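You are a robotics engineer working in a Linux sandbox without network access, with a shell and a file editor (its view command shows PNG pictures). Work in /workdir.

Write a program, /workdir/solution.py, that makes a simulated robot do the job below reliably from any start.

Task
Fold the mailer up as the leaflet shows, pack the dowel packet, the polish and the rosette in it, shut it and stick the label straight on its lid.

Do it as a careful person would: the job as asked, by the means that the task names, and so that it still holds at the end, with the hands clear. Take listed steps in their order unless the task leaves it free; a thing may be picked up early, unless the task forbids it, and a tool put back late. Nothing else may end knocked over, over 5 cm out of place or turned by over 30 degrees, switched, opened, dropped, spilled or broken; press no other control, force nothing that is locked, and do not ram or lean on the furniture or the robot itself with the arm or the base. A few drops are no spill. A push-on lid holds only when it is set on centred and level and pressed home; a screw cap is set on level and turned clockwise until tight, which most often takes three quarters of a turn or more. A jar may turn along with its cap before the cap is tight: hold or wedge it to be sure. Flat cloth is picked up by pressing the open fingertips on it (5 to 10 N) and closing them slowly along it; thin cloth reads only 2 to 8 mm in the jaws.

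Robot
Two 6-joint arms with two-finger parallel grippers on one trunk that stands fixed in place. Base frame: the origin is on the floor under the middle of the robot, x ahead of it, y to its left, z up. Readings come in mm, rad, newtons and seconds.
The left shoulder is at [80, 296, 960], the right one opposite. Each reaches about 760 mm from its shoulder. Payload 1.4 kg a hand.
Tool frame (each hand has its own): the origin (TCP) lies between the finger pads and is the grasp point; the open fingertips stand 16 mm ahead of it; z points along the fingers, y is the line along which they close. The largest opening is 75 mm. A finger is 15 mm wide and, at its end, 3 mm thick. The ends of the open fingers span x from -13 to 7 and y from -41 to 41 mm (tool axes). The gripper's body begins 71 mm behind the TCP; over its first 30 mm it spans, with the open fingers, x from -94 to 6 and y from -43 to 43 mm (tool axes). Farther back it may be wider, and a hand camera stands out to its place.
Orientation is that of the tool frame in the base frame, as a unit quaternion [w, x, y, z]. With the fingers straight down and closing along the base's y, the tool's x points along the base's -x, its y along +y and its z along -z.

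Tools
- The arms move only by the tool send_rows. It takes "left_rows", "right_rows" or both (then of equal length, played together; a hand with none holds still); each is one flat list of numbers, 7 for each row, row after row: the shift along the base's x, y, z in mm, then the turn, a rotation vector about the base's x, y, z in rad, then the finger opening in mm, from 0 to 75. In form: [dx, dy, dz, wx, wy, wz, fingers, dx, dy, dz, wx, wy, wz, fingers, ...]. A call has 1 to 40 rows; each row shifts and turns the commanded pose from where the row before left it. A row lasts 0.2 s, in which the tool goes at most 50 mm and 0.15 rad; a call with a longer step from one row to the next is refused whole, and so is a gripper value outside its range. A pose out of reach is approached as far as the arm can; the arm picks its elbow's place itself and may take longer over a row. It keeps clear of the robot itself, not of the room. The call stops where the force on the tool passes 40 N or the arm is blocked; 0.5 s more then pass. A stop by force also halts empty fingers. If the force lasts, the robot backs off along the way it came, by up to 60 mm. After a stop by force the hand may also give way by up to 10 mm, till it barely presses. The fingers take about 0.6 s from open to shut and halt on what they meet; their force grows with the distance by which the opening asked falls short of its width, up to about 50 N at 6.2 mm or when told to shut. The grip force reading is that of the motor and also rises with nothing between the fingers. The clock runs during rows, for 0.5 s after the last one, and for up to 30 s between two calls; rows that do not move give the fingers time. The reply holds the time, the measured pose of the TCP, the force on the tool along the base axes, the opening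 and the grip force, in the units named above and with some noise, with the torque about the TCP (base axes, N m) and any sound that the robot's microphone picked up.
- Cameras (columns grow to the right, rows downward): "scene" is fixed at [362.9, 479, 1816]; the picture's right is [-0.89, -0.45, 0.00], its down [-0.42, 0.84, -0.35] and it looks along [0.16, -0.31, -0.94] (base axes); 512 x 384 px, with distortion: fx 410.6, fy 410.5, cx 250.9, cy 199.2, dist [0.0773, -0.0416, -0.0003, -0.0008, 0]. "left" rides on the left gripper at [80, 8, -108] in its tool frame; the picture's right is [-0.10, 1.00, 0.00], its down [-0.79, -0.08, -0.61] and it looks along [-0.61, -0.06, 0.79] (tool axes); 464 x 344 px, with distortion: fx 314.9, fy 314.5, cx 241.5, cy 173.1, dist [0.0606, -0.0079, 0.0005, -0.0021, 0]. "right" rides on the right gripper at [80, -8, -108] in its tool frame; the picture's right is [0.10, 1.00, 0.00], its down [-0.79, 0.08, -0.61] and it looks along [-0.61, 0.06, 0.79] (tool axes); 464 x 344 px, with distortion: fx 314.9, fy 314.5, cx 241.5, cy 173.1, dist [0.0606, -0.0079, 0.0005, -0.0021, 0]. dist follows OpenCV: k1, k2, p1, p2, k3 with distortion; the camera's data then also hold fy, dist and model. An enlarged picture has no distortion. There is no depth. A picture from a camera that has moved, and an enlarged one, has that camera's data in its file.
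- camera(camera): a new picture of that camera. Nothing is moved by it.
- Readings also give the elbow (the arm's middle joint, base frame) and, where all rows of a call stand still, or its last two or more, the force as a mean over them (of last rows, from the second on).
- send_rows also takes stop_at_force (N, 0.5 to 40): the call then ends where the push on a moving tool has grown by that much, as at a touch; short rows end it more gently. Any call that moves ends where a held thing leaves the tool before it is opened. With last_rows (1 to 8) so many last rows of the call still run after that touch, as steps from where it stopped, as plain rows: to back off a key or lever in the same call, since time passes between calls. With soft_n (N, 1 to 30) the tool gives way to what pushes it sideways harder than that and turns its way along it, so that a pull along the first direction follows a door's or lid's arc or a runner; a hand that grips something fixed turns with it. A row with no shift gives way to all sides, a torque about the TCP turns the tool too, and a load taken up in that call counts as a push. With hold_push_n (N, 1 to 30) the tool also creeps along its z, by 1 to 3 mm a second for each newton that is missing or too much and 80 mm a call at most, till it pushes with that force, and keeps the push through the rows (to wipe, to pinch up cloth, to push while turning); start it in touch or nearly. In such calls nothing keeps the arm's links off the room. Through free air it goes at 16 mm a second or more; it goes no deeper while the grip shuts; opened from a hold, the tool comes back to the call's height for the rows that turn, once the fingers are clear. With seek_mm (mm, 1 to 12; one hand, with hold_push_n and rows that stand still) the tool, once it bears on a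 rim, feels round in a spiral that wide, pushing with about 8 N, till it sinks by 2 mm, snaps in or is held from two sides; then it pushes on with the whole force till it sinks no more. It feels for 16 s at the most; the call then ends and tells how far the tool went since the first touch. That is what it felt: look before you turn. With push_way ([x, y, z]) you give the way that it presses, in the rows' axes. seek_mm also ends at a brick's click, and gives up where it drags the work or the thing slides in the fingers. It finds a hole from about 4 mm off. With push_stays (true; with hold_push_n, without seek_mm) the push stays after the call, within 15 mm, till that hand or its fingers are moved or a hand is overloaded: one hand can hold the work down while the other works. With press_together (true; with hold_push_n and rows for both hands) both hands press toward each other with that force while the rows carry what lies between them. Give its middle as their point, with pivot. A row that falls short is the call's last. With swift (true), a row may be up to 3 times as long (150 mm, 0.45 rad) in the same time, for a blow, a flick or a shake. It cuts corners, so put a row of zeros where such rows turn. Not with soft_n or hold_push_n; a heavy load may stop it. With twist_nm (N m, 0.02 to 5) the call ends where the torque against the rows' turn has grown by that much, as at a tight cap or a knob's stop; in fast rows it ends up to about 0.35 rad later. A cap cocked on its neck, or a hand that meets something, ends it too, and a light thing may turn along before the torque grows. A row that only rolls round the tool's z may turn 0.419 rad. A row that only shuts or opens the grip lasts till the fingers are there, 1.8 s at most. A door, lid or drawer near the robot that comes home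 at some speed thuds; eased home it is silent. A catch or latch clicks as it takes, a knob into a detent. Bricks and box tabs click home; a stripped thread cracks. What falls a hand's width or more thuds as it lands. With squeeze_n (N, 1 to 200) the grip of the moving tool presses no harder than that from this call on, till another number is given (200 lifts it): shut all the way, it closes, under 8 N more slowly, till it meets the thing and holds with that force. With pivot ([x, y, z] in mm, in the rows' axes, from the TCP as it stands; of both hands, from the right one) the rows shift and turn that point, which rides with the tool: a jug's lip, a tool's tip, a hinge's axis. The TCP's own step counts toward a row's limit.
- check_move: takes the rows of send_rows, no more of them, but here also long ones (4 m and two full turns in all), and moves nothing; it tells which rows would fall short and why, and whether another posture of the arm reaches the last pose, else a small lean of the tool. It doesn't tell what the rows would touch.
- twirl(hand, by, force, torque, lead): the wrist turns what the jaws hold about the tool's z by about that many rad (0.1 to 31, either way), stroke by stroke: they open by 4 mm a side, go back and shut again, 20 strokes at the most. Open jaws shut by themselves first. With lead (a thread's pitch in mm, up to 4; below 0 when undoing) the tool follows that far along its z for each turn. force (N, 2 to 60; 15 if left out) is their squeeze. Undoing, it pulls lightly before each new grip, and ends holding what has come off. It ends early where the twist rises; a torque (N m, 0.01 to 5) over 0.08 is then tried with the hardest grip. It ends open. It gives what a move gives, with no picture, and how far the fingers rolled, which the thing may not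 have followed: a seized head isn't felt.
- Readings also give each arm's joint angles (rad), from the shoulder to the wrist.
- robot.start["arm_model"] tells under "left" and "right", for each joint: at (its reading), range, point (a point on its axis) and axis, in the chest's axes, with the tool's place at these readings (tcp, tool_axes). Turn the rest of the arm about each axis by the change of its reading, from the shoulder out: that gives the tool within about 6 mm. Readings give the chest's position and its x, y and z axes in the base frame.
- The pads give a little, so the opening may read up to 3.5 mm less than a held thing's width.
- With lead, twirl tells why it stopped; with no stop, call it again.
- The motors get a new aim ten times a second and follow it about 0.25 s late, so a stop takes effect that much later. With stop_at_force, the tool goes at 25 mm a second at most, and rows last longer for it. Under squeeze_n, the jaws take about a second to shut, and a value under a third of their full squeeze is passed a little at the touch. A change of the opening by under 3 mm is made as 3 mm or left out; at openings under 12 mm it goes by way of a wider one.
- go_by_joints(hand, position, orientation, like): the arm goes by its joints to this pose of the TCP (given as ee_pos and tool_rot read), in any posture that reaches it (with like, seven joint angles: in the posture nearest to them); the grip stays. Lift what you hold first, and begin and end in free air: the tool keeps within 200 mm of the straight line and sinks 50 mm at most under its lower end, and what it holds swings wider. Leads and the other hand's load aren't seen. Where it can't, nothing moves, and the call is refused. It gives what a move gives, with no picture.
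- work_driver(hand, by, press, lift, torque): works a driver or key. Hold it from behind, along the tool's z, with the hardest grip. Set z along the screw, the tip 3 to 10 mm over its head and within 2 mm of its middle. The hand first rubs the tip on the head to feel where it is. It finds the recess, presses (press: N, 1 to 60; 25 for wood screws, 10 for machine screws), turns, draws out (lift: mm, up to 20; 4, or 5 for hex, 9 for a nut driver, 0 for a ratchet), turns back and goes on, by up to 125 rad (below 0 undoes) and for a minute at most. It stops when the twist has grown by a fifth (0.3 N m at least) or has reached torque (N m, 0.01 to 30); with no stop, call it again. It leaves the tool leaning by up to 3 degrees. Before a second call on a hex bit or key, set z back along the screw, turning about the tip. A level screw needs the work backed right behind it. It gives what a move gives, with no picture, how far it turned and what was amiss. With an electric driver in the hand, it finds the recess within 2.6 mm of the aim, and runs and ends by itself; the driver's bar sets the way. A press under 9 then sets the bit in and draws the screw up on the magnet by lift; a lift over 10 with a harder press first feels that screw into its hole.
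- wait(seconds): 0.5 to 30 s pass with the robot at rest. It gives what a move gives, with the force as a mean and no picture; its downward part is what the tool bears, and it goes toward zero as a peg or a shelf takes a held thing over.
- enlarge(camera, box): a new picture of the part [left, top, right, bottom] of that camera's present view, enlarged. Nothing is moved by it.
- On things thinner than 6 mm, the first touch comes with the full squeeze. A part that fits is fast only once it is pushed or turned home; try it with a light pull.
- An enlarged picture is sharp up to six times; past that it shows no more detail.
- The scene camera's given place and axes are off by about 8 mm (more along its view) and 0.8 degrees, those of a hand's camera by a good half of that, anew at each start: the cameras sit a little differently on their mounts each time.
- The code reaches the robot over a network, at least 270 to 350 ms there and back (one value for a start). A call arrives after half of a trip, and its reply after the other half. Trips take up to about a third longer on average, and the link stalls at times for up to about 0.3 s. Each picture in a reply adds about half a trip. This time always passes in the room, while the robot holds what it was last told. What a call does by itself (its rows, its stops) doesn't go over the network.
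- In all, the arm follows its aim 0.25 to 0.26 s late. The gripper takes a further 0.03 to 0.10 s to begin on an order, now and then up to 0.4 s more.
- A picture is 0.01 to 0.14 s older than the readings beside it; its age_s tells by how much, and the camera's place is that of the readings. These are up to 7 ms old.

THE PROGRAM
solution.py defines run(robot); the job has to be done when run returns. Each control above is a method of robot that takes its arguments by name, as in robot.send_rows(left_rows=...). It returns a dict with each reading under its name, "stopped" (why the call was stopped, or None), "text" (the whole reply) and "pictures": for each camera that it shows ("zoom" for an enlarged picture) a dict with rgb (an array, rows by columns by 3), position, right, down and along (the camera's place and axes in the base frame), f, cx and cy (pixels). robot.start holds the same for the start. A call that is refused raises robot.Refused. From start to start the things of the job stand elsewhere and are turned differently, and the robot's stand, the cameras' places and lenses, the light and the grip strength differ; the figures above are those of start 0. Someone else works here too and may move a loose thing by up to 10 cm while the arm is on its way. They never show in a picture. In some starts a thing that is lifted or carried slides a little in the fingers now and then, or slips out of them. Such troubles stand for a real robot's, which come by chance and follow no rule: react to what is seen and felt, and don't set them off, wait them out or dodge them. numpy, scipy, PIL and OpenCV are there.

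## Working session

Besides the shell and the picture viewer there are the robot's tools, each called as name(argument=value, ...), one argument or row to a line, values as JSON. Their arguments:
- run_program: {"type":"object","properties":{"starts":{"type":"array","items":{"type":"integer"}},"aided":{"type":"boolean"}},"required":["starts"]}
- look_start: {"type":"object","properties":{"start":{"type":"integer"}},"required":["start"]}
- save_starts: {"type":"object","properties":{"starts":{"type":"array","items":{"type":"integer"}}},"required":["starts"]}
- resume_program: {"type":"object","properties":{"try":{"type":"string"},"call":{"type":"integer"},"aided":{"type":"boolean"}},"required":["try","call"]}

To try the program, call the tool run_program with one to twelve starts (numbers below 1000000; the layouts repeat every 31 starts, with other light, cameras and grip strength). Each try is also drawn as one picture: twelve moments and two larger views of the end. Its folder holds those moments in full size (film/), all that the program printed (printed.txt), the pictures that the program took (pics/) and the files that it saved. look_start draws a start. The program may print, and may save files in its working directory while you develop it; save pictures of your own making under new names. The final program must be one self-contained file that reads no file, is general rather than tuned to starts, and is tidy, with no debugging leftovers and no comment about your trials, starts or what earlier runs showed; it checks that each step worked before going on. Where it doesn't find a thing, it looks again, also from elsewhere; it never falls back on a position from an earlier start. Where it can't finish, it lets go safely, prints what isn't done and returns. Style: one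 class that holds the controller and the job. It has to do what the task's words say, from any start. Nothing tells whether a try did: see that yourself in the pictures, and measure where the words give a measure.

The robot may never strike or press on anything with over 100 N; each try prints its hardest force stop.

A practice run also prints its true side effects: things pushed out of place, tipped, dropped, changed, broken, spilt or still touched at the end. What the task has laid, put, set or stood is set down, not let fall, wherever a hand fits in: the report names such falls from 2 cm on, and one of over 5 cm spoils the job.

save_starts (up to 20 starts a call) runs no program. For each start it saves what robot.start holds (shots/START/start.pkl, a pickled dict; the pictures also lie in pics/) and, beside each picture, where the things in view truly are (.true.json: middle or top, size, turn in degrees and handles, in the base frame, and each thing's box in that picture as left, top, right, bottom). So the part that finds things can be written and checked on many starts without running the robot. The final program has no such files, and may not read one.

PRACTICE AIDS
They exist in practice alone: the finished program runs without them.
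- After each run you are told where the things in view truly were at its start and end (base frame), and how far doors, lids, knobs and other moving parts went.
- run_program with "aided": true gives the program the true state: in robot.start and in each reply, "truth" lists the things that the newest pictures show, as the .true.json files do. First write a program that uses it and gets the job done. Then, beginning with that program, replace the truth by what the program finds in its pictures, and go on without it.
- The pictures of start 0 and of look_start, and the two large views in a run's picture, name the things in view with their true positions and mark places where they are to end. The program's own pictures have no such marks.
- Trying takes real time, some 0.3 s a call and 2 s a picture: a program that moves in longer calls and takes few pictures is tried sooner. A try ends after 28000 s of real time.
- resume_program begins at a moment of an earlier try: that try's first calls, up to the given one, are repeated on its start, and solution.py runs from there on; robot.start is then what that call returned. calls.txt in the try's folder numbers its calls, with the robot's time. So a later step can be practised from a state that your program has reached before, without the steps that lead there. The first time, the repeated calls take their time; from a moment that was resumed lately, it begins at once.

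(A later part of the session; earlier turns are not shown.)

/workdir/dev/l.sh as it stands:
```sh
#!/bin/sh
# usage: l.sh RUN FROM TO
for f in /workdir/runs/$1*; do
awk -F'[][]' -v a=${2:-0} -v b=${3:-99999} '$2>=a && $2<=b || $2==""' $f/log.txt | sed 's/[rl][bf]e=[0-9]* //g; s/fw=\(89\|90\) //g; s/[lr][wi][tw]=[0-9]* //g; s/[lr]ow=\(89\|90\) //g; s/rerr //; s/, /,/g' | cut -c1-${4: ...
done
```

```bash
cd /workdir/dev; ./l.sh 102_start59 527 672 210 | grep -v "unmoved\|MARK done\| spy \|^ \| match " | cut -c1-190
```

```text
[527] seen [412.9,211.6,-96.9] fw=85 bw=78 l=20 low=15 row=10 | true fw=84 low=17 t=0 (([418.0,220.0,743.0],-97.0),([414.0,221.0,741.0],-97.0)) 1.2
[527] MARK relocated t 1708.6
[527] fold crease the right outer wall 8.4
[527] plan right (3.5,0,45,-35,1) 8.4 [-40.0,6.1,7.7] [-0.0,0.7,-0.7] [-1.0,-0.0,0.0] 36.0 15.0
[529] refine left [-0.8,-0.3,-0.0] 80.3 140
[533] hold l tipM [-40.3,-1.2,2.0] err [-0.3,-7.2,-5.8] 1.5 F [0.9,2.4,13.0] g 35.5
[535] refine right [1.6,-0.9,0.0] 42.1 88
[539] [0,0,10] plan [-0.  0.  0.] extra [0. 0. 0.] r tipM [195.2,-0.7,3.5] err [4.2,-0.7,-1.9] 0.6 F [3.9,-1.8,3.8] g 0.0
[540] [2,2,18] plan [-0.1  0.   0.3] extra [-1.3  0.6 -0.9] r tipM [189.4,-0.3,18.0] err [0.8,-0.3,-3.2] 0.3 F [1.0,0.7,-1.4] g 0.0
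[541] [5,6,27] plan [-0.4  0.   0.5] extra [-0.6  0.1  0. ] r tipM [178.9,-0.1,44.7] err [-1.1,-0.1,-0.0] 0.4 F [1.4,1.1,-2.2] g 0.0
[542] [5,6,38] plan [-0.6  0.   0.5] extra [-0.1 -0.1  0.4] r tipM [169.2,-0.5,61.3] err [1.7,-0.5,-1.8] 0.3 F [0.8,-0.3,-1.7] g 0.0
[543] [5,6,50] plan [-0.7  0.   0.4] extra [-0.4 -0.   0.4] r tipM [150.3,0.6,78.8] err [-2.2,0.6,1.5] 0.7 F [1.2,-0.1,-1.6] g 0.0
[544] [5,6,62] plan [-0.8  0.   0.2] extra [ 0.2 -0.3  0.7] r tipM [131.3,2.8,93.6] err [-3.9,2.8,5.5] 1.2 F [2.0,-0.6,0.7] g 0.0
[545] [5,6,75] plan [-0.8  0.   0. ] extra [ 0.4 -0.5  0.4] r tipM [114.4,1.0,96.0] err [-0.8,1.0,0.8] 0.4 F [2.6,-0.6,0.3] g 0.0
[546] [5,6,88] plan [-0.8  0.  -0.1] extra [ 0.6 -0.7  0.5] r tipM [93.8,-1.2,95.3] err [-0.5,-1.3,0.9] 0.3 F [2.8,-0.5,0.3] g 0.0
[547] [92,20,6] plan [-1.3  0.  -0.7] extra [ 0.5 -0.4  0.3] r tipM [76.9,-2.7,91.0] err [-0.7,-2.7,-2.4] 0.7 F [3.2,-1.6,-0.3] g 0.0
[548] [92,38,8] plan [-1.3  0.  -1.5] extra [ 0.7 -0.3  0.6] r tipM [68.6,-1.8,82.8] err [4.5,-1.8,-5.3] 1.3 F [3.5,-1.8,0.5] g 0.0
[549] [92,56,10] plan [-0.7  0.  -1.9] extra [ 0.5 -0.2  0.9] r tipM [61.5,-1.9,71.4] err [5.3,-1.9,-4.7] 1.9 F [5.1,-2.2,2.1] g 0.0
[550] [92,72,10] plan [-0.2  0.  -2. ] extra [ 0.  -0.   1.1] r tipM [60.0,-1.5,65.5] err [2.4,-1.5,0.5] 0.8 F [1.8,-0.4,3.5] g 0.0
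[551] [90,84,10] plan [ 0.2  0.  -2.5] extra [-0.5  0.4  0.6] r tipM [59.4,-1.6,58.9] err [-0.7,-1.6,-0.3] 0.5 F [1.2,-1.8,4.0] g 0.0
[552] [74,72,8] plan [-0.7  0.  -1.3] extra [-0.5  0.5  0.6] r tipM [75.9,1.0,76.3] err [-8.1,1.0,4.8] 1.9 F [-2.8,0.4,0.7] g 0.0
[553] [60,84,10] plan [-0.9  0.  -1.8] extra [0.3 0.3 0.6] r tipM [89.4,1.9,72.5] err [-7.5,1.9,6.3] 1.7 F [-1.9,1.0,1.5] g 0.0
[554] [46,98,10] plan [-1.1  0.  -2.2] extra [0.9 0.2 0.3] r tipM [105.7,1.6,58.5] err [-1.5,1.6,0.1] 0.5 F [-1.8,0.4,1.8] g 0.0
[555] [32,110,10] plan [-1.2  0.  -2.2] extra [ 1.2 -0.1  0.7] r tipM [117.9,1.4,49.6] err [1.8,1.4,0.4] 0.4 F [-1.2,0.7,0.6] g 0.0
[556] [17,122,10] plan [-1.5  0.  -2.6] extra [ 0.9 -0.2  0.5] r tipM [123.3,0.6,36.1] err [0.4,0.6,-1.7] 0.1 F [0.1,0.7,3.0] g 0.0
[557] [2,138,10] plan [-1.5  0.  -2.6] extra [ 1.2 -0.4  1. ] r tipM [123.7,-1.5,24.5] err [-1.1,-1.5,0.7] 0.3 F [1.0,0.6,3.2] g 0.0
[559] peek fw=83 low=17 row=18 bw=79 rw=0 | in ([417.0,221.0,743.0],-97.0)
[569] seen [412.9,211.9,-96.9] fw=85 bw=80 l=19 low=15 row=19 | true fw=83 row=18 bw=79 l=18 t=0 rw=0 (([418.0,220.0,743.0],-97.0),([414.0,221.0,741.0],-97.0)) 5.1
[569] MARK crease the right outer wall t 1818.6
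[569] fold roll the left outer wall 2.2
[569] plan left (3.404761904761905,-4,0,43,-1) 2.2 [28.8,-10.5,6.4] [-0.2,0.5,-0.9] [-1.0,0.1,0.3] 0.0 13.7
[573] refine right [-0.6,-2.3,0.2] 108.8 170
[576] hold r tipM [33.1,-16.4,2.0] err [4.3,-6.0,-4.4] 2.0 F [0.1,-0.4,16.3] g 0.0
[578] refine left [-2.7,-1.6,-0.5] 72.6 162
[583] NOT SETTLED left 5.4
[584] [12] plan [-0.  -0.  -0.1] extra [0. 0. 0.] l tipM [-117.3,-3.8,31.3] err [-9.4,0.2,4.7] 2.5 F [-7.4,-7.3,11.4] g 73.3
[585] [31] plan [0.2 0.  0.4] extra [ 1.7  1.7 -1.7] l tipM [-98.7,-5.3,41.6] err [4.6,-1.3,-2.9] 1.0 F [-2.1,1.6,-1.5] g 73.6
[586] [51] plan [0.8 0.  0.6] extra [ 0.7  0.8 -0.6] l tipM [-90.9,-6.0,52.5] err [3.8,-2.0,-5.3] 1.1 F [-1.9,1.0,-3.3] g 73.6
[587] [70] plan [1.5 0.  0.5] extra [-0.4 -0.2  1. ] l tipM [-87.3,-6.1,59.6] err [-0.7,-2.1,-6.1] 1.3 F [-2.3,1.3,-2.6] g 73.6
[588] [89] plan [2.1 0.  0. ] extra [-0.5 -0.4  2.2] l tipM [-74.1,-2.8,68.9] err [-4.2,1.2,-1.1] 1.2 F [-4.3,-0.0,-2.4] g 73.6
[589] [89] plan [2.1 0.  0. ] extra [ 0.2 -0.2  2.3] l tipM [-73.6,-3.0,69.6] err [-3.6,1.0,-0.5] 1.2 F [-4.1,-0.3,-2.5] g 74.0
[590] [89,72,5] plan [2. 0. 0.] extra [0. 0. 0.] l tipM [-73.9,-2.6,60.0] err [-0.1,1.4,1.2] 0.5 F [-3.5,-0.0,-0.1] g 48.8
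[591] [89,74,18] plan [ 2.   0.  -0.5] extra [-0.1 -0.2 -0.1] l tipM [-71.4,-2.2,55.6] err [0.5,1.8,1.8] 0.6 F [-4.0,0.9,1.6] g 48.8
[592] [89,75,31] plan [ 1.8  0.  -0.9] extra [-0.2 -0.3 -0.3] l tipM [-70.0,-2.0,50.6] err [1.3,2.0,2.6] 0.8 F [-2.4,0.2,2.3] g 48.8
[593] [89,77,44] plan [ 1.3  0.  -1.2] extra [-0.3 -0.  -1. ] l tipM [-72.1,-1.6,38.7] err [0.1,2.4,1.3] 0.3 F [-0.7,0.4,3.3] g 45.9
[594] [89,78,57] plan [ 0.7  0.  -1.3] extra [-0.4 -0.4 -0.8] l tipM [-75.8,-2.5,29.5] err [-1.3,1.5,1.8] 0.9 F [-0.3,0.3,3.6] g 38.9
[595] [89,80,70] plan [ 0.   0.  -1.2] extra [-0.2 -0.2 -1.4] l tipM [-79.6,-2.5,20.2] err [-1.2,1.5,0.6] 0.2 F [0.3,-1.0,3.0] g 32.9
[596] STOPPED stopped in row 16 (left hand): the held thing left the tool; the commanded pose is now the measured one
[598] pinched l tipM [-91.4,-9.7,21.9] err [0.3,0.0,-0.1] 0.1 F [0.5,1.4,0.3] g 8.9
[599] peek fw=83 row=18 bw=83 | in ([415.0,222.0,743.0],-95.0)
[600] rubbed down l tipM [-91.2,-10.8,20.2] err [0.2,-1.2,-1.7] 0.3 F [0.2,1.7,5.5] g 8.9
[601] rubbed down l tipM [-90.9,-11.4,18.6] err [0.5,-1.8,-3.3] 0.2 F [0.7,2.2,8.4] g 9.2
[602] rubbed down l tipM [-90.5,-13.4,16.8] err [0.9,-3.7,-5.1] 0.7 F [0.2,2.1,9.6] g 9.2
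[603] TEXT heard: click
[603] eased l tipM [-91.3,-10.6,18.6] err [-0.8,2.7,1.8] 0.8 F [-0.1,-0.1,0.8] g 15.2
[613] seen [411.4,210.3,-93.5] bw=86 l=19 row=21 | true fw=88 t=0 (([417.0,220.0,743.0],-94.0),([413.0,220.0,741.0],-94.0)) 1.5
[613] MARK roll the left outer wall t 1943.5
[613] fold roll the right outer wall -0.7
[613] plan right (3.404761904761905,4,0,-43,1) -0.7 [-89.7,-30.0,42.0] [0.0,0.5,-0.9] [-1.0,0.0,0.0] 26.0 0.0
[615] refine left [-0.2,-0.7,-0.6] 96.4 191
[617] hold l tipM [-89.8,-30.7,41.6] err [-0.1,-0.7,-0.4] 0.1 F [0.1,-0.5,1.5] g 8.9
[620] refine right [-2.4,0.6,-0.4] 71.9 132
[625] [18] plan [ 0.  -0.  -0.1] extra [0. 0. 0.] held [ 1. -2. -0.] r tipM [106.7,4.2,31.1] err [1.0,0.7,-0.5] 0.3 F [2.1,-0.4,0.7] g 74.4
[626] [35] plan [-0.2  0.   0.3] extra [ 0.6 -0.4  0.5] held [ 1. -2. -0.] r tipM [101.9,3.1,45.8] err [0.7,-0.9,-1.9] 0.3 F [0.2,-0.3,-1.1] g 74.4
[627] [53] plan [-0.7  0.   0.6] extra [ 0.8 -0.5  0.8] held [ 3. -2. -0.] r tipM [98.1,2.8,54.8] err [3.7,1.1,-4.4] 1.0 F [1.8,0.5,-1.9] g 74.4
[628] [71] plan [-1.4  0.   0.5] extra [-0.2  0.   0.5] held [ 4. -0.  0.] r tipM [93.9,2.7,59.0] err [6.4,-0.4,-7.3] 2.3 F [4.4,-0.2,0.4] g 74.4
[629] [89] plan [-2.  0.  0.] extra [-2.1  1.  -0.2] held [6. 6. 1.] r tipM [85.1,3.3,61.6] err [8.6,2.1,-8.6] 2.2 F [5.6,-1.0,1.3] g 74.4
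[630] [89] plan [-2.  0.  0.] extra [-2.5  1.4 -0.9] held [6. 7. 1.] r tipM [81.6,5.2,56.9] err [10.2,1.9,-13.4] 3.3 F [6.9,-0.9,1.8] g 74.7
[641] seen [417.8,206.8,-93.3] bw=87 l=19 row=27 | true fw=88 t=0 (([423.0,216.0,743.0],-93.0),([419.0,216.0,741.0],-93.0)) 1.6
[641] MARK roll the right outer wall t 2018.5
[641] fold roll the right outer wall 1.2
[641] plan right (4.642857142857142,12,0,-51,1) 1.2 [-89.7,-24.0,42.0] [0.0,0.6,-0.8] [-1.0,0.0,0.0] 26.0 0.0
[643] refine left [-0.7,-0.2,-0.4] 80.1 157
[645] hold l tipM [-89.8,-24.6,42.1] err [-0.1,-0.6,0.1] 0.3 F [0.8,1.4,-0.4] g 8.9
[647] refine right [0.3,0.3,0.3] 66.8 135
[652] [24] plan [ 0.  -0.  -0.1] extra [0. 0. 0.] held [-1.  1. -0.] r tipM [108.3,13.3,35.6] err [1.1,0.4,-2.2] 0.4 F [1.4,-0.4,0.2] g 74.4
[653] [40] plan [-0.2  0.   0.3] extra [ 0.1 -0.4  0.4] held [-1.  1. -0.] r tipM [99.0,12.3,49.3] err [-0.0,0.1,-1.9] 0.4 F [1.9,0.3,-2.1] g 74.4
[654] [56] plan [-0.7  0.   0.5] extra [ 0.9 -1.1  1.1] held [-1.  1.  0.] r tipM [94.3,12.2,55.1] err [1.6,0.4,-5.0] 0.9 F [1.8,1.7,-1.0] g 74.4
[655] [73] plan [-1.3  0.   0.4] extra [ 1.5 -1.8  1.9] held [-1.  2.  0.] r tipM [91.5,12.3,58.5] err [5.7,0.5,-7.6] 1.8 F [2.4,0.8,-1.6] g 74.4
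[656] [89] plan [-1.8  0.   0. ] extra [ 0.8 -1.7  2.1] held [1. 7. 1.] r tipM [84.2,12.2,62.8] err [9.2,2.4,-6.7] 2.4 F [4.5,-0.0,0.1] g 74.4
[657] [89] plan [-1.8  0.   0. ] extra [-2.8  1.  -0.2] held [ 2. 12.  2.] r tipM [83.5,12.8,61.4] err [8.8,2.7,-8.1] 2.4 F [5.4,0.1,-0.2] g 74.7
[658] STOPPED stopped in row 11 (right hand): the held thing left the tool; the commanded pose is now the measured one
[658] [89,86,91] plan [-2.  0. -0.] extra [0. 0. 0.] held [12. 28.  5.] r tipM [115.6,4.3,29.8] err [0.0,0.0,0.0] 0.0 F [0.7,-2.2,2.1] g 16.6
[668] seen [432.2,235.2,-87.4] bw=89 l=18 row=15 | true fw=88 row=16 bw=88 l=17 t=0 rw=0 (([437.0,245.0,743.0],-87.0),([433.0,245.0,741.0],-87.0)) 3.1
[668] MARK roll the right outer wall t 2107.8
[668] fold lean the lid back None
[671] best -inf 3 120
[671] FAILURE there is no place at which the hands reach the mailer ['fold_tray','fold_once','relocate']
[672] seen [431.9,235.0,-87.4] bw=88 l=19 row=17 | true fw=88 l=17 t=0 (([437.0,245.0,743.0],-87.0),([433.0,245.0,741.0],-87.0)) 0.4
[672] fold lean the lid back None
job.Failure: there is no place at which the hands reach the mailer
```

```bash
cd /workdir/dev; f(){ ./l.sh $1 $2 $3 210 | grep -v "unmoved\|MARK\| spy \|^ \| match \| refine \| hold \| fold " | sed 's/plan \[[^]]*\] extra \[[^]]*\]//; s/; the commanded pose.*//; s/(base frame.*//; s/ F \[.*\] g/ g/' | cut -c1-150; echo; }; f 102_start36 748 785; f 102_start66 694 729; f 102_start74 630 678; f 102_start54 717 766
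```

```text
[748] seen [468.5,127.9,-97.3] fw=88 bw=89 l=14 row=18 | true  (([483.0,126.0,743.0],-97.0),([479.0,127.0,741.0],-97.0)) 1.2
[748] plan right (3.404761904761905,-4,0,-43,1) 1.9 [-89.7,-30.0,42.0] [0.0,0.5,-0.9] [-1.0,0.0,0.0] 26.0 0.0
[763] [15]  held [-1. -0. -0.] r tipM [110.5,0.1,31.3] err [3.2,2.3,2.4] 0.8 g 73.5
[764] [33]  held [-2. -0. -0.] r tipM [100.6,-5.5,41.4] err [-2.3,-1.5,-4.6] 0.8 g 73.8
[765] [52]  held [-2.  1. -0.] r tipM [96.2,-6.0,50.7] err [1.4,-2.1,-7.5] 1.4 g 73.8
[766] [70]  held [-1.  1. -0.] r tipM [92.9,-5.6,55.7] err [6.3,-1.0,-9.9] 2.1 g 73.8
[767] [70]  held [-1.  2.  0.] r tipM [92.6,-5.2,57.3] err [6.0,-0.8,-8.2] 1.8 g 74.1
[768] [89]  held [1. 7. 1.] r tipM [80.4,-6.0,64.3] err [6.2,0.4,-5.2] 1.4 g 74.1
[769] [89]  held [ 3. 10.  1.] r tipM [77.5,-5.4,64.4] err [5.3,0.7,-5.2] 1.4 g 74.1
[770] [89,73,8]  held [ 3. 10.  1.] r tipM [81.9,-6.3,48.7] err [5.5,-2.6,-8.8] 1.5 g 49.0
[771] [89,74,20]  held [ 3. 10.  1.] r tipM [81.7,-6.3,45.3] err [6.2,-2.0,-7.4] 1.2 g 49.0
[772] [89,76,33]  held [ 5. 13.  2.] r tipM [90.8,-5.5,38.5] err [12.9,0.4,-7.9] 2.1 g 46.2
[773] [89,76,33]  held [ 7. 18.  2.] r tipM [90.2,-5.7,38.4] err [10.7,0.6,-8.0] 1.9 g 46.5
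[784] seen [470.7,133.1,-96.9] bw=90 l=14 row=32 | true  (([485.0,132.0,743.0],-97.0),([481.0,132.0,741.0],-97.0)) 1.5
[785] best -inf 3 120
[785] FAILURE there is no place at which the hands reach the mailer ['fold_tray','fold_once','relocate']
job.Failure: there is no place at which the hands reach the mailer


[694] seen [398.6,232.1,-82.3] bw=84 l=20 row=18 | true fw=88 row=16 bw=87 rw=0 l=13 t=0 (([404.0,232.0,743.0],-82.0),([400.0,232.0,741.0],-82.0)) 6.1
[694] plan right (3.5,-12,0,-35,1) 3.1 [-89.7,-24.0,42.0] [0.0,0.5,-0.9] [-1.0,0.0,0.0] 26.0 0.0
[708] [15]  held [-0. -0.  0.] r tipM [111.0,-9.5,30.5] err [3.5,2.7,1.6] 0.8 g 74.5
[709] [33]  held [-0.  0.  0.] r tipM [100.3,-14.3,42.4] err [-2.6,-2.3,-3.7] 0.2 g 74.9
[710] [52]  held [0. 0. 0.] r tipM [96.7,-13.7,51.5] err [2.8,-1.3,-6.9] 1.0 g 74.9
[711] [70]  held [0. 1. 0.] r tipM [93.6,-13.6,57.9] err [7.1,-1.0,-7.9] 2.2 g 74.9
[712] [89]  held [2. 8. 1.] r tipM [83.1,-14.1,60.7] err [8.1,1.3,-9.0] 2.1 g 74.9
[713] [89]  held [ 3. 10.  2.] r tipM [76.8,-13.4,63.2] err [5.7,1.1,-6.6] 1.7 g 74.9
[714] [89,73,6]  held [3. 9. 2.] r tipM [79.9,-14.5,49.1] err [3.9,-3.1,-8.2] 1.4 g 48.6
[715] [89,74,19]  held [3. 9. 2.] r tipM [81.6,-14.6,45.3] err [6.7,-2.8,-7.2] 1.6 g 49.0
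[716] [89,76,32]  held [ 3. 11.  2.] r tipM [92.5,-14.4,37.0] err [15.7,-1.1,-9.5] 2.8 g 46.2
[717] [89,76,32]  held [ 4. 15.  3.] r tipM [92.2,-14.0,36.7] err [14.2,-0.2,-9.8] 2.6 g 46.5
[728] seen [400.3,236.9,-81.0] bw=87 l=16 row=39 | true lw=-1 (([405.0,237.0,743.0],-81.0),([402.0,237.0,741.0],-81.0)) 1.9
[729] best -inf 3 120
[729] FAILURE there is no place at which the hands reach the mailer ['fold_tray','fold_once','relocate']
job.Failure: there is no place at which the hands reach the mailer


[630] seen [413.2,179.3,-88.9] fw=91 bw=84 l=23 row=19 | true bw=88 l=15 t=1 lw=-1 (([413.0,187.0,743.0],-89.0),([409.0,187.0,741.0],-89.0)) 3.4
[630] plan right (3.9761904761904763,4,0,-51,1) 0.7 [-89.7,-24.0,42.0] [0.0,0.6,-0.8] [-1.0,0.0,0.0] 26.0 0.0
[646] [16]  held [0. 1. 0.] r tipM [111.5,5.6,31.7] err [3.2,2.0,1.6] 1.2 g 73.9
[647] [34]  held [0. 1. 0.] r tipM [100.7,2.4,43.1] err [-1.6,-1.4,-3.4] 0.4 g 74.1
[648] [52]  held [0. 1. 0.] r tipM [95.6,1.9,53.7] err [1.4,-2.0,-4.8] 1.0 g 74.1
[649] [71]  held [1. 2. 0.] r tipM [93.0,2.1,57.7] err [5.8,-1.2,-7.9] 1.8 g 74.4
[650] [89]  held [2. 7. 1.] r tipM [85.1,3.9,59.8] err [9.8,2.2,-9.9] 2.5 g 74.4
[651] [89]  held [ 3. 10.  1.] r tipM [82.0,4.7,61.9] err [8.8,2.2,-7.8] 2.2 g 74.4
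[652] [89,73,6]  held [ 3. 11.  2.] r tipM [84.1,2.1,46.2] err [6.7,-2.0,-12.4] 1.8 g 49.3
[653] [89,73,6]  held [ 2. 11.  1.] r tipM [83.6,2.6,47.7] err [6.8,-1.6,-11.0] 1.7 g 49.5
[654] [89,74,19]  held [ 3. 10.  1.] r tipM [79.6,-0.4,50.0] err [4.7,-4.3,-3.9] 1.4 g 49.3
[655] [89,76,32]  held [ 4. 13.  2.] r tipM [88.9,1.6,41.5] err [11.7,0.3,-6.2] 2.0 g 46.6
[656] [89,76,32]  held [ 5. 16.  3.] r tipM [88.3,2.2,41.6] err [10.3,-0.3,-6.1] 2.2 g 46.9
[657] [89,77,45]  held [ 5. 19.  3.] r tipM [87.4,3.7,37.3] err [9.1,1.5,-0.0] 2.3 g 46.9
[658] [89,79,57]  held [ 6. 22.  4.] r tipM [88.6,3.4,34.9] err [8.3,0.8,7.3] 2.6 g 41.4
[659] [89,79,57]  held [ 6. 22.  4.] r tipM [90.0,4.5,34.7] err [11.8,0.9,7.1] 3.1 g 41.4
[660] [89,80,70]  held [ 7. 24.  4.] r tipM [98.6,5.7,30.4] err [14.6,3.8,10.7] 4.0 g 34.1
[661] [89,80,70]  held [ 8. 24.  4.] r tipM [99.8,7.5,30.1] err [18.0,3.7,10.4] 4.7 g 34.1
[663] pinched r tipM [100.3,7.1,39.2] err [0.1,9.2,8.4] 4.1 g 30.4
[664] peek row=60 riw=-6 rw=0 | in ([425.0,225.0,746.0],-81.0)
[677] seen [419.6,188.5,-86.6] bw=88 l=18 row=27 | true row=26 bw=88 l=15 t=1 (([418.0,197.0,743.0],-86.0),([414.0,196.0,741.0],-86.0)) 7.0
job.Failure: there is no place at which the hands reach the mailer


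[717] seen [439.8,208.4,-98.1] fw=87 bw=89 l=4 row=15 | true fw=88 lw=0 (([431.0,208.0,743.0],-98.0),([427.0,209.0,741.0],-98.0)) 1.9
[717] plan right (3.7857142857142856,-24,0,-25,1) 4.6 [-89.7,-30.0,42.0] [0.0,0.3,-0.9] [-1.0,0.0,0.0] 26.0 0.0
[729] [12]  held [-2. -1. -0.] r tipM [113.4,-20.4,27.4] err [6.7,1.8,1.1] 0.8 g 73.7
[730] [31]  held [-2. -1. -0.] r tipM [100.3,-25.7,40.4] err [-3.1,-1.8,-4.0] 0.7 g 73.7
[731] [51]  held [-1. -2. -0.] r tipM [93.4,-25.3,55.5] err [-0.7,-1.0,-2.3] 0.3 g 74.1
[732] [70]  held [-1. -1. -0.] r tipM [87.7,-25.3,62.3] err [2.2,-1.4,-3.3] 0.5 g 74.1
[733] [89]  held [-1.  1. -0.] r tipM [72.0,-25.7,66.6] err [1.5,-1.1,-3.0] 0.5 g 74.1
[734] [89]  held [ 1.  1. -0.] r tipM [68.0,-25.7,67.4] err [0.0,-0.5,-2.1] 0.1 g 74.1
[735] [89,73,9]  held [1. 4. 0.] r tipM [69.4,-25.0,55.9] err [-3.0,-0.5,0.6] 0.9 g 48.6
[736] [89,74,21]  held [2. 4. 0.] r tipM [67.1,-24.5,50.2] err [-1.3,-0.3,-0.6] 0.6 g 48.6
[737] [89,76,33]  held [2. 4. 0.] r tipM [67.4,-23.2,44.0] err [-1.0,0.8,-0.4] 0.3 g 46.0
[738] [89,77,46]  held [ 2.  4. -0.] r tipM [67.6,-24.4,36.6] err [-1.3,-0.5,1.6] 0.4 g 46.0
[739] [89,79,58]  held [ 2.  3. -0.] r tipM [71.8,-21.2,24.3] err [0.7,2.7,-2.2] 0.6 g 39.5
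[740] [89,80,70]  held [ 1.  3. -0.] r tipM [75.9,-20.2,21.9] err [1.1,3.6,2.6] 0.5 g 30.8
[741] [89,80,70]  held [ 1.  2. -0.] r tipM [76.4,-21.5,20.5] err [2.1,2.1,1.2] 0.2 g 30.8
[743] pinched r tipM [81.3,-20.4,27.0] err [-0.9,2.7,-3.8] 1.1 g 20.9
[744] peek row=88 | in ([431.0,204.0,749.0],-99.0)
[745] eased r tipM [80.4,-20.0,25.9] err [-0.9,0.5,-1.1] 0.5 g 27.7
[747] pinched r tipM [84.0,-20.2,30.0] err [-3.0,3.0,4.2] 1.1 g 13.7
[748] peek | in ([430.0,207.0,747.0],-99.0)
[749] eased r tipM [84.3,-19.1,28.2] err [0.3,1.1,-1.8] 0.1 g 19.8
[751] pinched r tipM [86.6,-24.2,21.2] err [0.4,-0.2,-4.6] 0.4 g 8.4
[752] peek | in ([430.0,207.0,745.0],-99.0)
[753] rubbed down r tipM [88.6,-23.2,18.9] err [2.0,1.0,-2.3] 0.7 g 9.1
[754] TEXT heard: click
[754] rubbed down r tipM [89.8,-24.3,16.1] err [3.1,-0.1,-5.1] 0.9 g 9.1
[755] eased r tipM [88.9,-22.7,14.2] err [-0.9,1.6,-1.9] 0.6 g 14.1
[766] seen [436.5,206.6,-99.3] bw=90 l=6 | true lw=0 (([428.0,206.0,743.0],-99.0),([424.0,207.0,741.0],-99.0)) 1.1
```

```bash
cd /workdir/dev; for s in 54 69 71; do grep " seen \|MARK [a-zA-Z]* " ../runs/102_start$s/log.txt | grep -v "MARK done" | paste - - 2>/dev/null | sed 's/\[[0-9]*\] MARK//; s/seen \[[^]]*\]//; s/(([^M]*)) [0-9.]*//; s/\(([^)]*),\)* *None.*\t//' | awk '{o=""; for(i=1;i<=NF;i++) if($i ~ /^(bw|l|t)=/ || $i !~ /=/) o=o" "$i; print o}' | cut -c1-110 | sed -n '5,24p' | paste - - | cut -c1-220; echo; done
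```

```text
 tip up the blank t 542.0 [192] bw=29 l=8 | true	 pull up the back wall t 627.2 [225] bw=82 l=10 | true t=1
 raise the back wall t 709.6 [241] bw=84 l=7 | true l=6 t=1	 [251] bw=82 l=7 | true l=6 t=1
 relocated t 868.3 [290] bw=79 l=9 | true t=1	 raise the front wall t 938.4 [320] bw=79 l=9 | true t=1
 raise the front wall t 1020.7 [355] bw=65 l=8 | true t=1	 turn in the left back ear t 1115.2 [376] bw=72 l=5 | true
 relocated t 1222.7 [401] bw=72 l=5 | true	 turn in the left front ear t 1301.1 [428] bw=66 l=5 | true
 turn in the right back ear t 1378.2 [454] bw=66 l=5 | true	 turn in the right front ear t 1457.5 [478] bw=86 l=5 | true
 set the back wall upright t 1528.5 [498] bw=86 l=5 | true	 set the front wall upright t 1589.0 [523] bw=86 l=6 | true l=4
 lift the left outer wall t 1669.4 [571] bw=83 l=5 | true l=4 t=1	 crease the left outer wall t 1797.3 [609] bw=83 l=5 | true bw=81 l=4 t=1
 lift the right outer wall t 1918.0 [621] bw=78 l=5 | true	 relocated t 1987.2 [661] bw=79 l=5 | true bw=77 l=4 t=0
 crease the right outer wall t 2097.3 [717] bw=89 l=4 | true	 roll the left outer wall t 2248.8 [766] bw=90 l=6 | true

 [172] bw=33 l=8 | true pull up the back wall t 559.3	 [205] bw=90 l=1 | true l=9 t=-6 raise the back wall t 642.5
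 [207] bw=90 l=1 | true l=9 t=-6	 [234] bw=90 l=1 | true t=-6 relocated t 824.9
 [270] bw=89 l=1 | true l=9 t=-6 raise the front wall t 918.9	 [299] bw=89 l=1 | true l=9 t=-6 turn in the left front ear t 1002.0
 [320] bw=79 l=5 | true relocated t 1110.9	 [343] bw=69 l=5 | true turn in the left back ear t 1182.5
 [366] bw=67 l=4 | true turn in the right back ear t 1251.7	 [392] bw=68 l=4 | true turn in the right front ear t 1330.0
 [418] bw=87 l=3 | true set the back wall upright t 1397.5	 [438] bw=87 l=3 | true set the front wall upright t 1458.9
 [459] bw=86 l=4 | true bw=83 l=8 t=-6 lift the left outer wall t 1533.4	 [498] bw=88 | true bw=82 l=8 t=-7 crease the left outer wall t 1647.0
 [521] bw=88 | true bw=82 l=8 t=-7 lift the right outer wall t 1735.0	 [534] bw=86 | true relocated t 1801.6
 [570] bw=86 | true crease the right outer wall t 1899.0	 [645] bw=88 | true roll the left outer wall t 2091.0
 [685] bw=90 l=9 | true roll the right outer wall t 2207.6	 STEP fold up the tray t 2207.6 [704] bw=90 l=9 | true

 tip up the blank t 481.1 [193] bw=29 l=16 | true t=-1	 pull up the back wall t 569.4 [232] bw=84 l=15 | true
 raise the back wall t 667.1 [267] bw=84 l=15 | true l=17 t=0	 raise the front wall t 767.7 [297] bw=84 l=15 | true bw=83 l=16 t=0
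 turn in the left front ear t 867.1 [320] bw=78 l=17 | true t=0	 relocated t 985.5 [351] bw=66 l=18 | true
 turn in the right back ear t 1063.1 [383] bw=64 l=16 | true	 turn in the left back ear t 1149.6 [406] bw=64 l=16 | true
 turn in the right front ear t 1225.4 [429] bw=75 l=16 | true	 set the back wall upright t 1290.0 [451] bw=75 l=16 | true
 set the front wall upright t 1354.1 [482] bw=76 l=15 | true bw=75 l=15 t=0	 lift the left outer wall t 1451.1 [520] bw=76 l=16 | true bw=75 l=15 t=0
 crease the left outer wall t 1552.5 [550] bw=76 l=16 | true bw=75 l=15 t=0	 lift the right outer wall t 1652.3 [588] bw=77 l=16 | true bw=77 l=14 t=0
 crease the right outer wall t 1763.7 [662] bw=80 l=16 | true t=0	 roll the left outer wall t 1949.4 [718] bw=89 l=11 | true l=12 t=0
 roll the left outer wall t 2095.4 [765] bw=90 l=13 | true bw=89 l=12 t=0	 roll the right outer wall t 2225.5 [830] bw=90 l=13 | true bw=89 l=12
 roll the right outer wall t 2420.3 [890] bw=90 l=13 | true bw=89 l=12	 roll the right outer wall t 2595.9 [952] bw=90 l=13 | true l=12
```

```bash
cd /workdir/dev; f(){ ./l.sh $1 $2 $3 210 | grep -v "unmoved\|MARK\| spy \|^ \| match \| refine \| hold \| fold " | sed 's/plan \[[^]]*\] extra \[[^]]*\]//; s/; the commanded pose.*//; s/(base frame.*//; s/ F \[.*\] g/ g/' | cut -c1-150; echo; }; f 102_start71 718 830 | grep -v "^\[7[2-3]"; grep -h " seen " ../runs/102_start71/log.txt | tail -3 | cut -c1-220
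```

```text
[718] seen [421.2,203.0,-78.9] bw=89 l=11 row=18 | true fw=88 l=12 t=0 (([420.0,203.0,743.0],-79.0),([416.0,202.0,741.0],-79.0)) 1.9
[718] plan right (3.5,-12,0,-35,1) 2.8 [-89.7,-18.0,42.0] [0.0,0.6,-0.8] [-1.0,0.0,0.0] 26.0 0.0
[740] [89,73,7]  held [ 0. 15.  1.] r tipM [84.4,-11.5,46.8] err [5.9,0.7,-10.4] 1.6 g 52.8
[741] [89,74,20]  held [ 0. 16.  1.] r tipM [76.8,-11.2,45.4] err [2.6,2.0,-7.0] 0.8 g 52.8
[742] [89,76,32]  held [ 0. 16.  1.] r tipM [71.0,-10.9,43.3] err [-1.6,1.1,-3.0] 1.4 g 52.8
[743] [89,77,45]  held [ 0. 16.  1.] r tipM [69.4,-12.5,42.9] err [-4.3,-0.5,6.6] 1.1 g 52.8
[744] [89,79,57]  held [-0. 16.  2.] r tipM [70.9,-11.2,41.8] err [-5.2,0.9,14.7] 0.9 g 52.8
[745] [89,79,57]  held [ 0. 16.  2.] r tipM [72.0,-9.7,41.4] err [-3.9,2.3,14.3] 1.1 g 52.8
[746] [89,80,70]  held [ 0. 17.  2.] r tipM [84.3,-9.1,35.5] err [4.5,3.5,16.1] 1.8 g 52.2
[747] [89,80,70]  held [ 1. 17.  2.] r tipM [84.3,-9.3,35.4] err [4.5,3.2,16.0] 1.8 g 52.2
[749] pinched r tipM [81.4,-8.3,36.0] err [-7.3,3.9,5.1] 2.3 g 52.5
[750] peek row=74 | in ([422.0,219.0,745.0],-77.0)
[765] seen [423.7,216.2,-77.3] bw=90 l=13 row=57 | true row=53 fw=88 bw=89 rw=-1 l=12 t=0 (([423.0,216.0,743.0],-78.0),([419.0,215.0,741.0],-78.0)) 15
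[765] plan right (3.404761904761905,4,0,-43,1) 1.8 [-89.7,-18.0,42.0] [0.0,0.6,-0.8] [-1.0,0.0,0.0] 26.0 0.0
[775] [54]  held [ 1. -1. -0.] r tipM [93.9,3.9,56.8] err [1.7,-0.2,-2.4] 0.6 g 74.2
[776] [63]  held [ 0. -1. -0.] r tipM [93.7,4.4,57.7] err [3.8,0.3,-5.1] 1.1 g 74.5
[777] [71]  held [-0. -0. -0.] r tipM [92.5,4.6,59.3] err [6.6,0.2,-6.5] 1.6 g 74.5
[778] [80]  held [-0.  0. -0.] r tipM [80.6,3.4,67.6] err [-0.4,-0.9,-0.7] 0.6 g 74.5
[779] [89]  held [-0.  1. -0.] r tipM [72.1,3.3,68.4] err [2.3,-0.4,-1.1] 0.4 g 74.5
[780] [89]  held [-0.  2. -0.] r tipM [71.7,3.8,68.4] err [1.6,0.6,-1.1] 0.5 g 74.5
[781] [89,73,8]  held [0. 4. 0.] r tipM [73.1,1.9,57.1] err [-1.4,-0.9,-0.5] 0.3 g 49.0
[782] [89,74,20]  held [1. 5. 0.] r tipM [70.7,3.2,51.9] err [-0.3,-0.3,-1.0] 0.5 g 49.0
[783] [89,76,33]  held [1. 5. 0.] r tipM [70.6,4.2,46.8] err [0.2,0.3,0.3] 0.7 g 46.2
[784] [89,77,45]  held [1. 4. 0.] r tipM [70.1,4.5,36.6] err [-0.7,0.6,0.1] 0.2 g 44.5
[785] [89,79,58]  held [1. 4. 0.] r tipM [74.0,5.2,26.9] err [0.4,1.1,-0.3] 0.3 g 40.5
[786] [89,80,70]  held [ 0.  1. -0.] r tipM [77.8,5.5,15.0] err [3.9,-1.0,-4.6] 0.4 g 32.8
[787] [89,80,70]  held [ 0.  0. -0.] r tipM [80.0,5.9,15.5] err [3.0,1.8,-4.1] 0.6 g 32.8
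[789] pinched r tipM [90.5,1.5,21.9] err [4.8,-3.8,-8.9] 1.4 g 8.8
[790] peek | in ([422.0,214.0,744.0],-78.0)
[791] rubbed down r tipM [90.6,-0.5,18.2] err [0.0,-2.0,-3.7] 0.6 g 9.0
[792] rubbed down r tipM [89.8,-3.5,15.4] err [-0.8,-5.0,-6.5] 0.8 g 9.0
[793] eased r tipM [89.9,0.7,18.6] err [0.1,4.1,3.3] 1.4 g 14.5
[795] pinched r tipM [90.4,1.2,20.8] err [2.9,-3.5,-5.1] 0.7 g 8.5
[796] peek | in ([422.0,213.0,744.0],-79.0)
[797] rubbed down r tipM [92.2,0.8,18.6] err [1.8,-0.5,-2.2] 0.9 g 8.5
[798] rubbed down r tipM [93.2,-0.3,16.0] err [2.8,-1.5,-4.7] 1.1 g 8.5
[799] rubbed down r tipM [93.6,-2.0,14.9] err [3.2,-3.2,-5.9] 1.5 g 8.5
[800] eased r tipM [90.4,0.6,18.9] err [-3.2,2.5,4.0] 1.4 g 15.0
[802] pinched r tipM [90.0,1.3,22.9] err [1.7,-2.3,-2.9] 0.7 g 8.5
[803] peek | in ([423.0,213.0,744.0],-79.0)
[804] rubbed down r tipM [91.7,0.7,21.2] err [1.7,-0.6,-1.7] 0.7 g 9.0
[805] rubbed down r tipM [92.4,-0.8,18.4] err [2.5,-2.1,-4.5] 0.8 g 9.0
[806] rubbed down r tipM [94.4,-2.5,15.5] err [4.4,-3.8,-7.3] 1.1 g 9.2
[807] eased r tipM [92.0,1.0,20.2] err [-2.4,3.4,4.6] 1.7 g 14.2
[809] pinched r tipM [91.0,2.1,23.1] err [3.0,-1.4,-2.7] 0.7 g 8.5
[810] peek | in ([424.0,212.0,744.0],-79.0)
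[811] rubbed down r tipM [92.6,-0.1,20.3] err [1.6,-2.1,-2.8] 0.4 g 9.0
[812] rubbed down r tipM [91.8,-2.7,17.5] err [0.8,-4.7,-5.5] 0.8 g 9.0
[813] eased r tipM [90.2,-0.1,21.8] err [-1.6,2.6,4.2] 1.4 g 14.5
[815] pinched r tipM [91.0,2.0,22.6] err [2.7,-3.0,-3.2] 0.7 g 8.5
[816] peek | in ([423.0,211.0,743.0],-79.0)
[817] rubbed down r tipM [92.2,1.7,21.1] err [1.2,-0.4,-1.5] 0.6 g 9.0
[818] rubbed down r tipM [93.1,0.7,19.4] err [2.1,-1.3,-3.2] 0.7 g 9.0
[819] rubbed down r tipM [95.4,0.2,15.2] err [4.4,-1.9,-7.4] 1.0 g 9.2
[820] eased r tipM [91.4,2.4,17.7] err [-4.1,2.2,2.4] 1.2 g 14.8
[830] seen [423.2,210.3,-79.2] bw=90 l=13 row=51 | true row=52 fw=88 bw=89 rw=-1 l=12 (([421.0,210.0,743.0],-79.0),([418.0,209.0,741.0],-79.0)) 4.3
[830] plan right (3.404761904761905,4,0,-43,1) 4.3 [-89.7,-24.0,42.0] [0.0,0.6,-0.8] [-1.0,0.0,0.0] 26.0 0.0
TimeoutError: tries roll the right outer wall


[890] seen [423.0, 210.2, -80.4] fw=89 bw=90 l=13 lfe=89 rfe=88 lbe=89 rbe=86 low=89 row=51 lwt=86 rwt=75 liw=92 riw=22 | true rfe=85 riw=70 rwt=28 row=51 fw=88 rbe=86 bw=89 rw=-1 l=12 (([421.0, 210.0, 743.0], -81.0), ([
[952] seen [418.4, 212.4, -80.3] fw=90 bw=90 l=13 lfe=89 rfe=89 lbe=89 rbe=89 low=89 row=92 lwt=86 rwt=76 liw=92 riw=29 | true fw=88 lfe=89 low=89 l=12 lbe=89 lwt=75 liw=103 (([417.0, 212.0, 743.0], -81.0), ([413.0, 212.
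[1019] seen [425.0, 207.8, -80.9] fw=89 bw=90 l=13 lfe=89 rfe=89 lbe=89 rbe=89 low=89 row=93 lwt=86 rwt=76 liw=92 riw=29 | true fw=88 lfe=89 low=89 lbe=89 lwt=72 liw=106 (([424.0, 208.0, 743.0], -81.0), ([420.0, 207.0, 7
```

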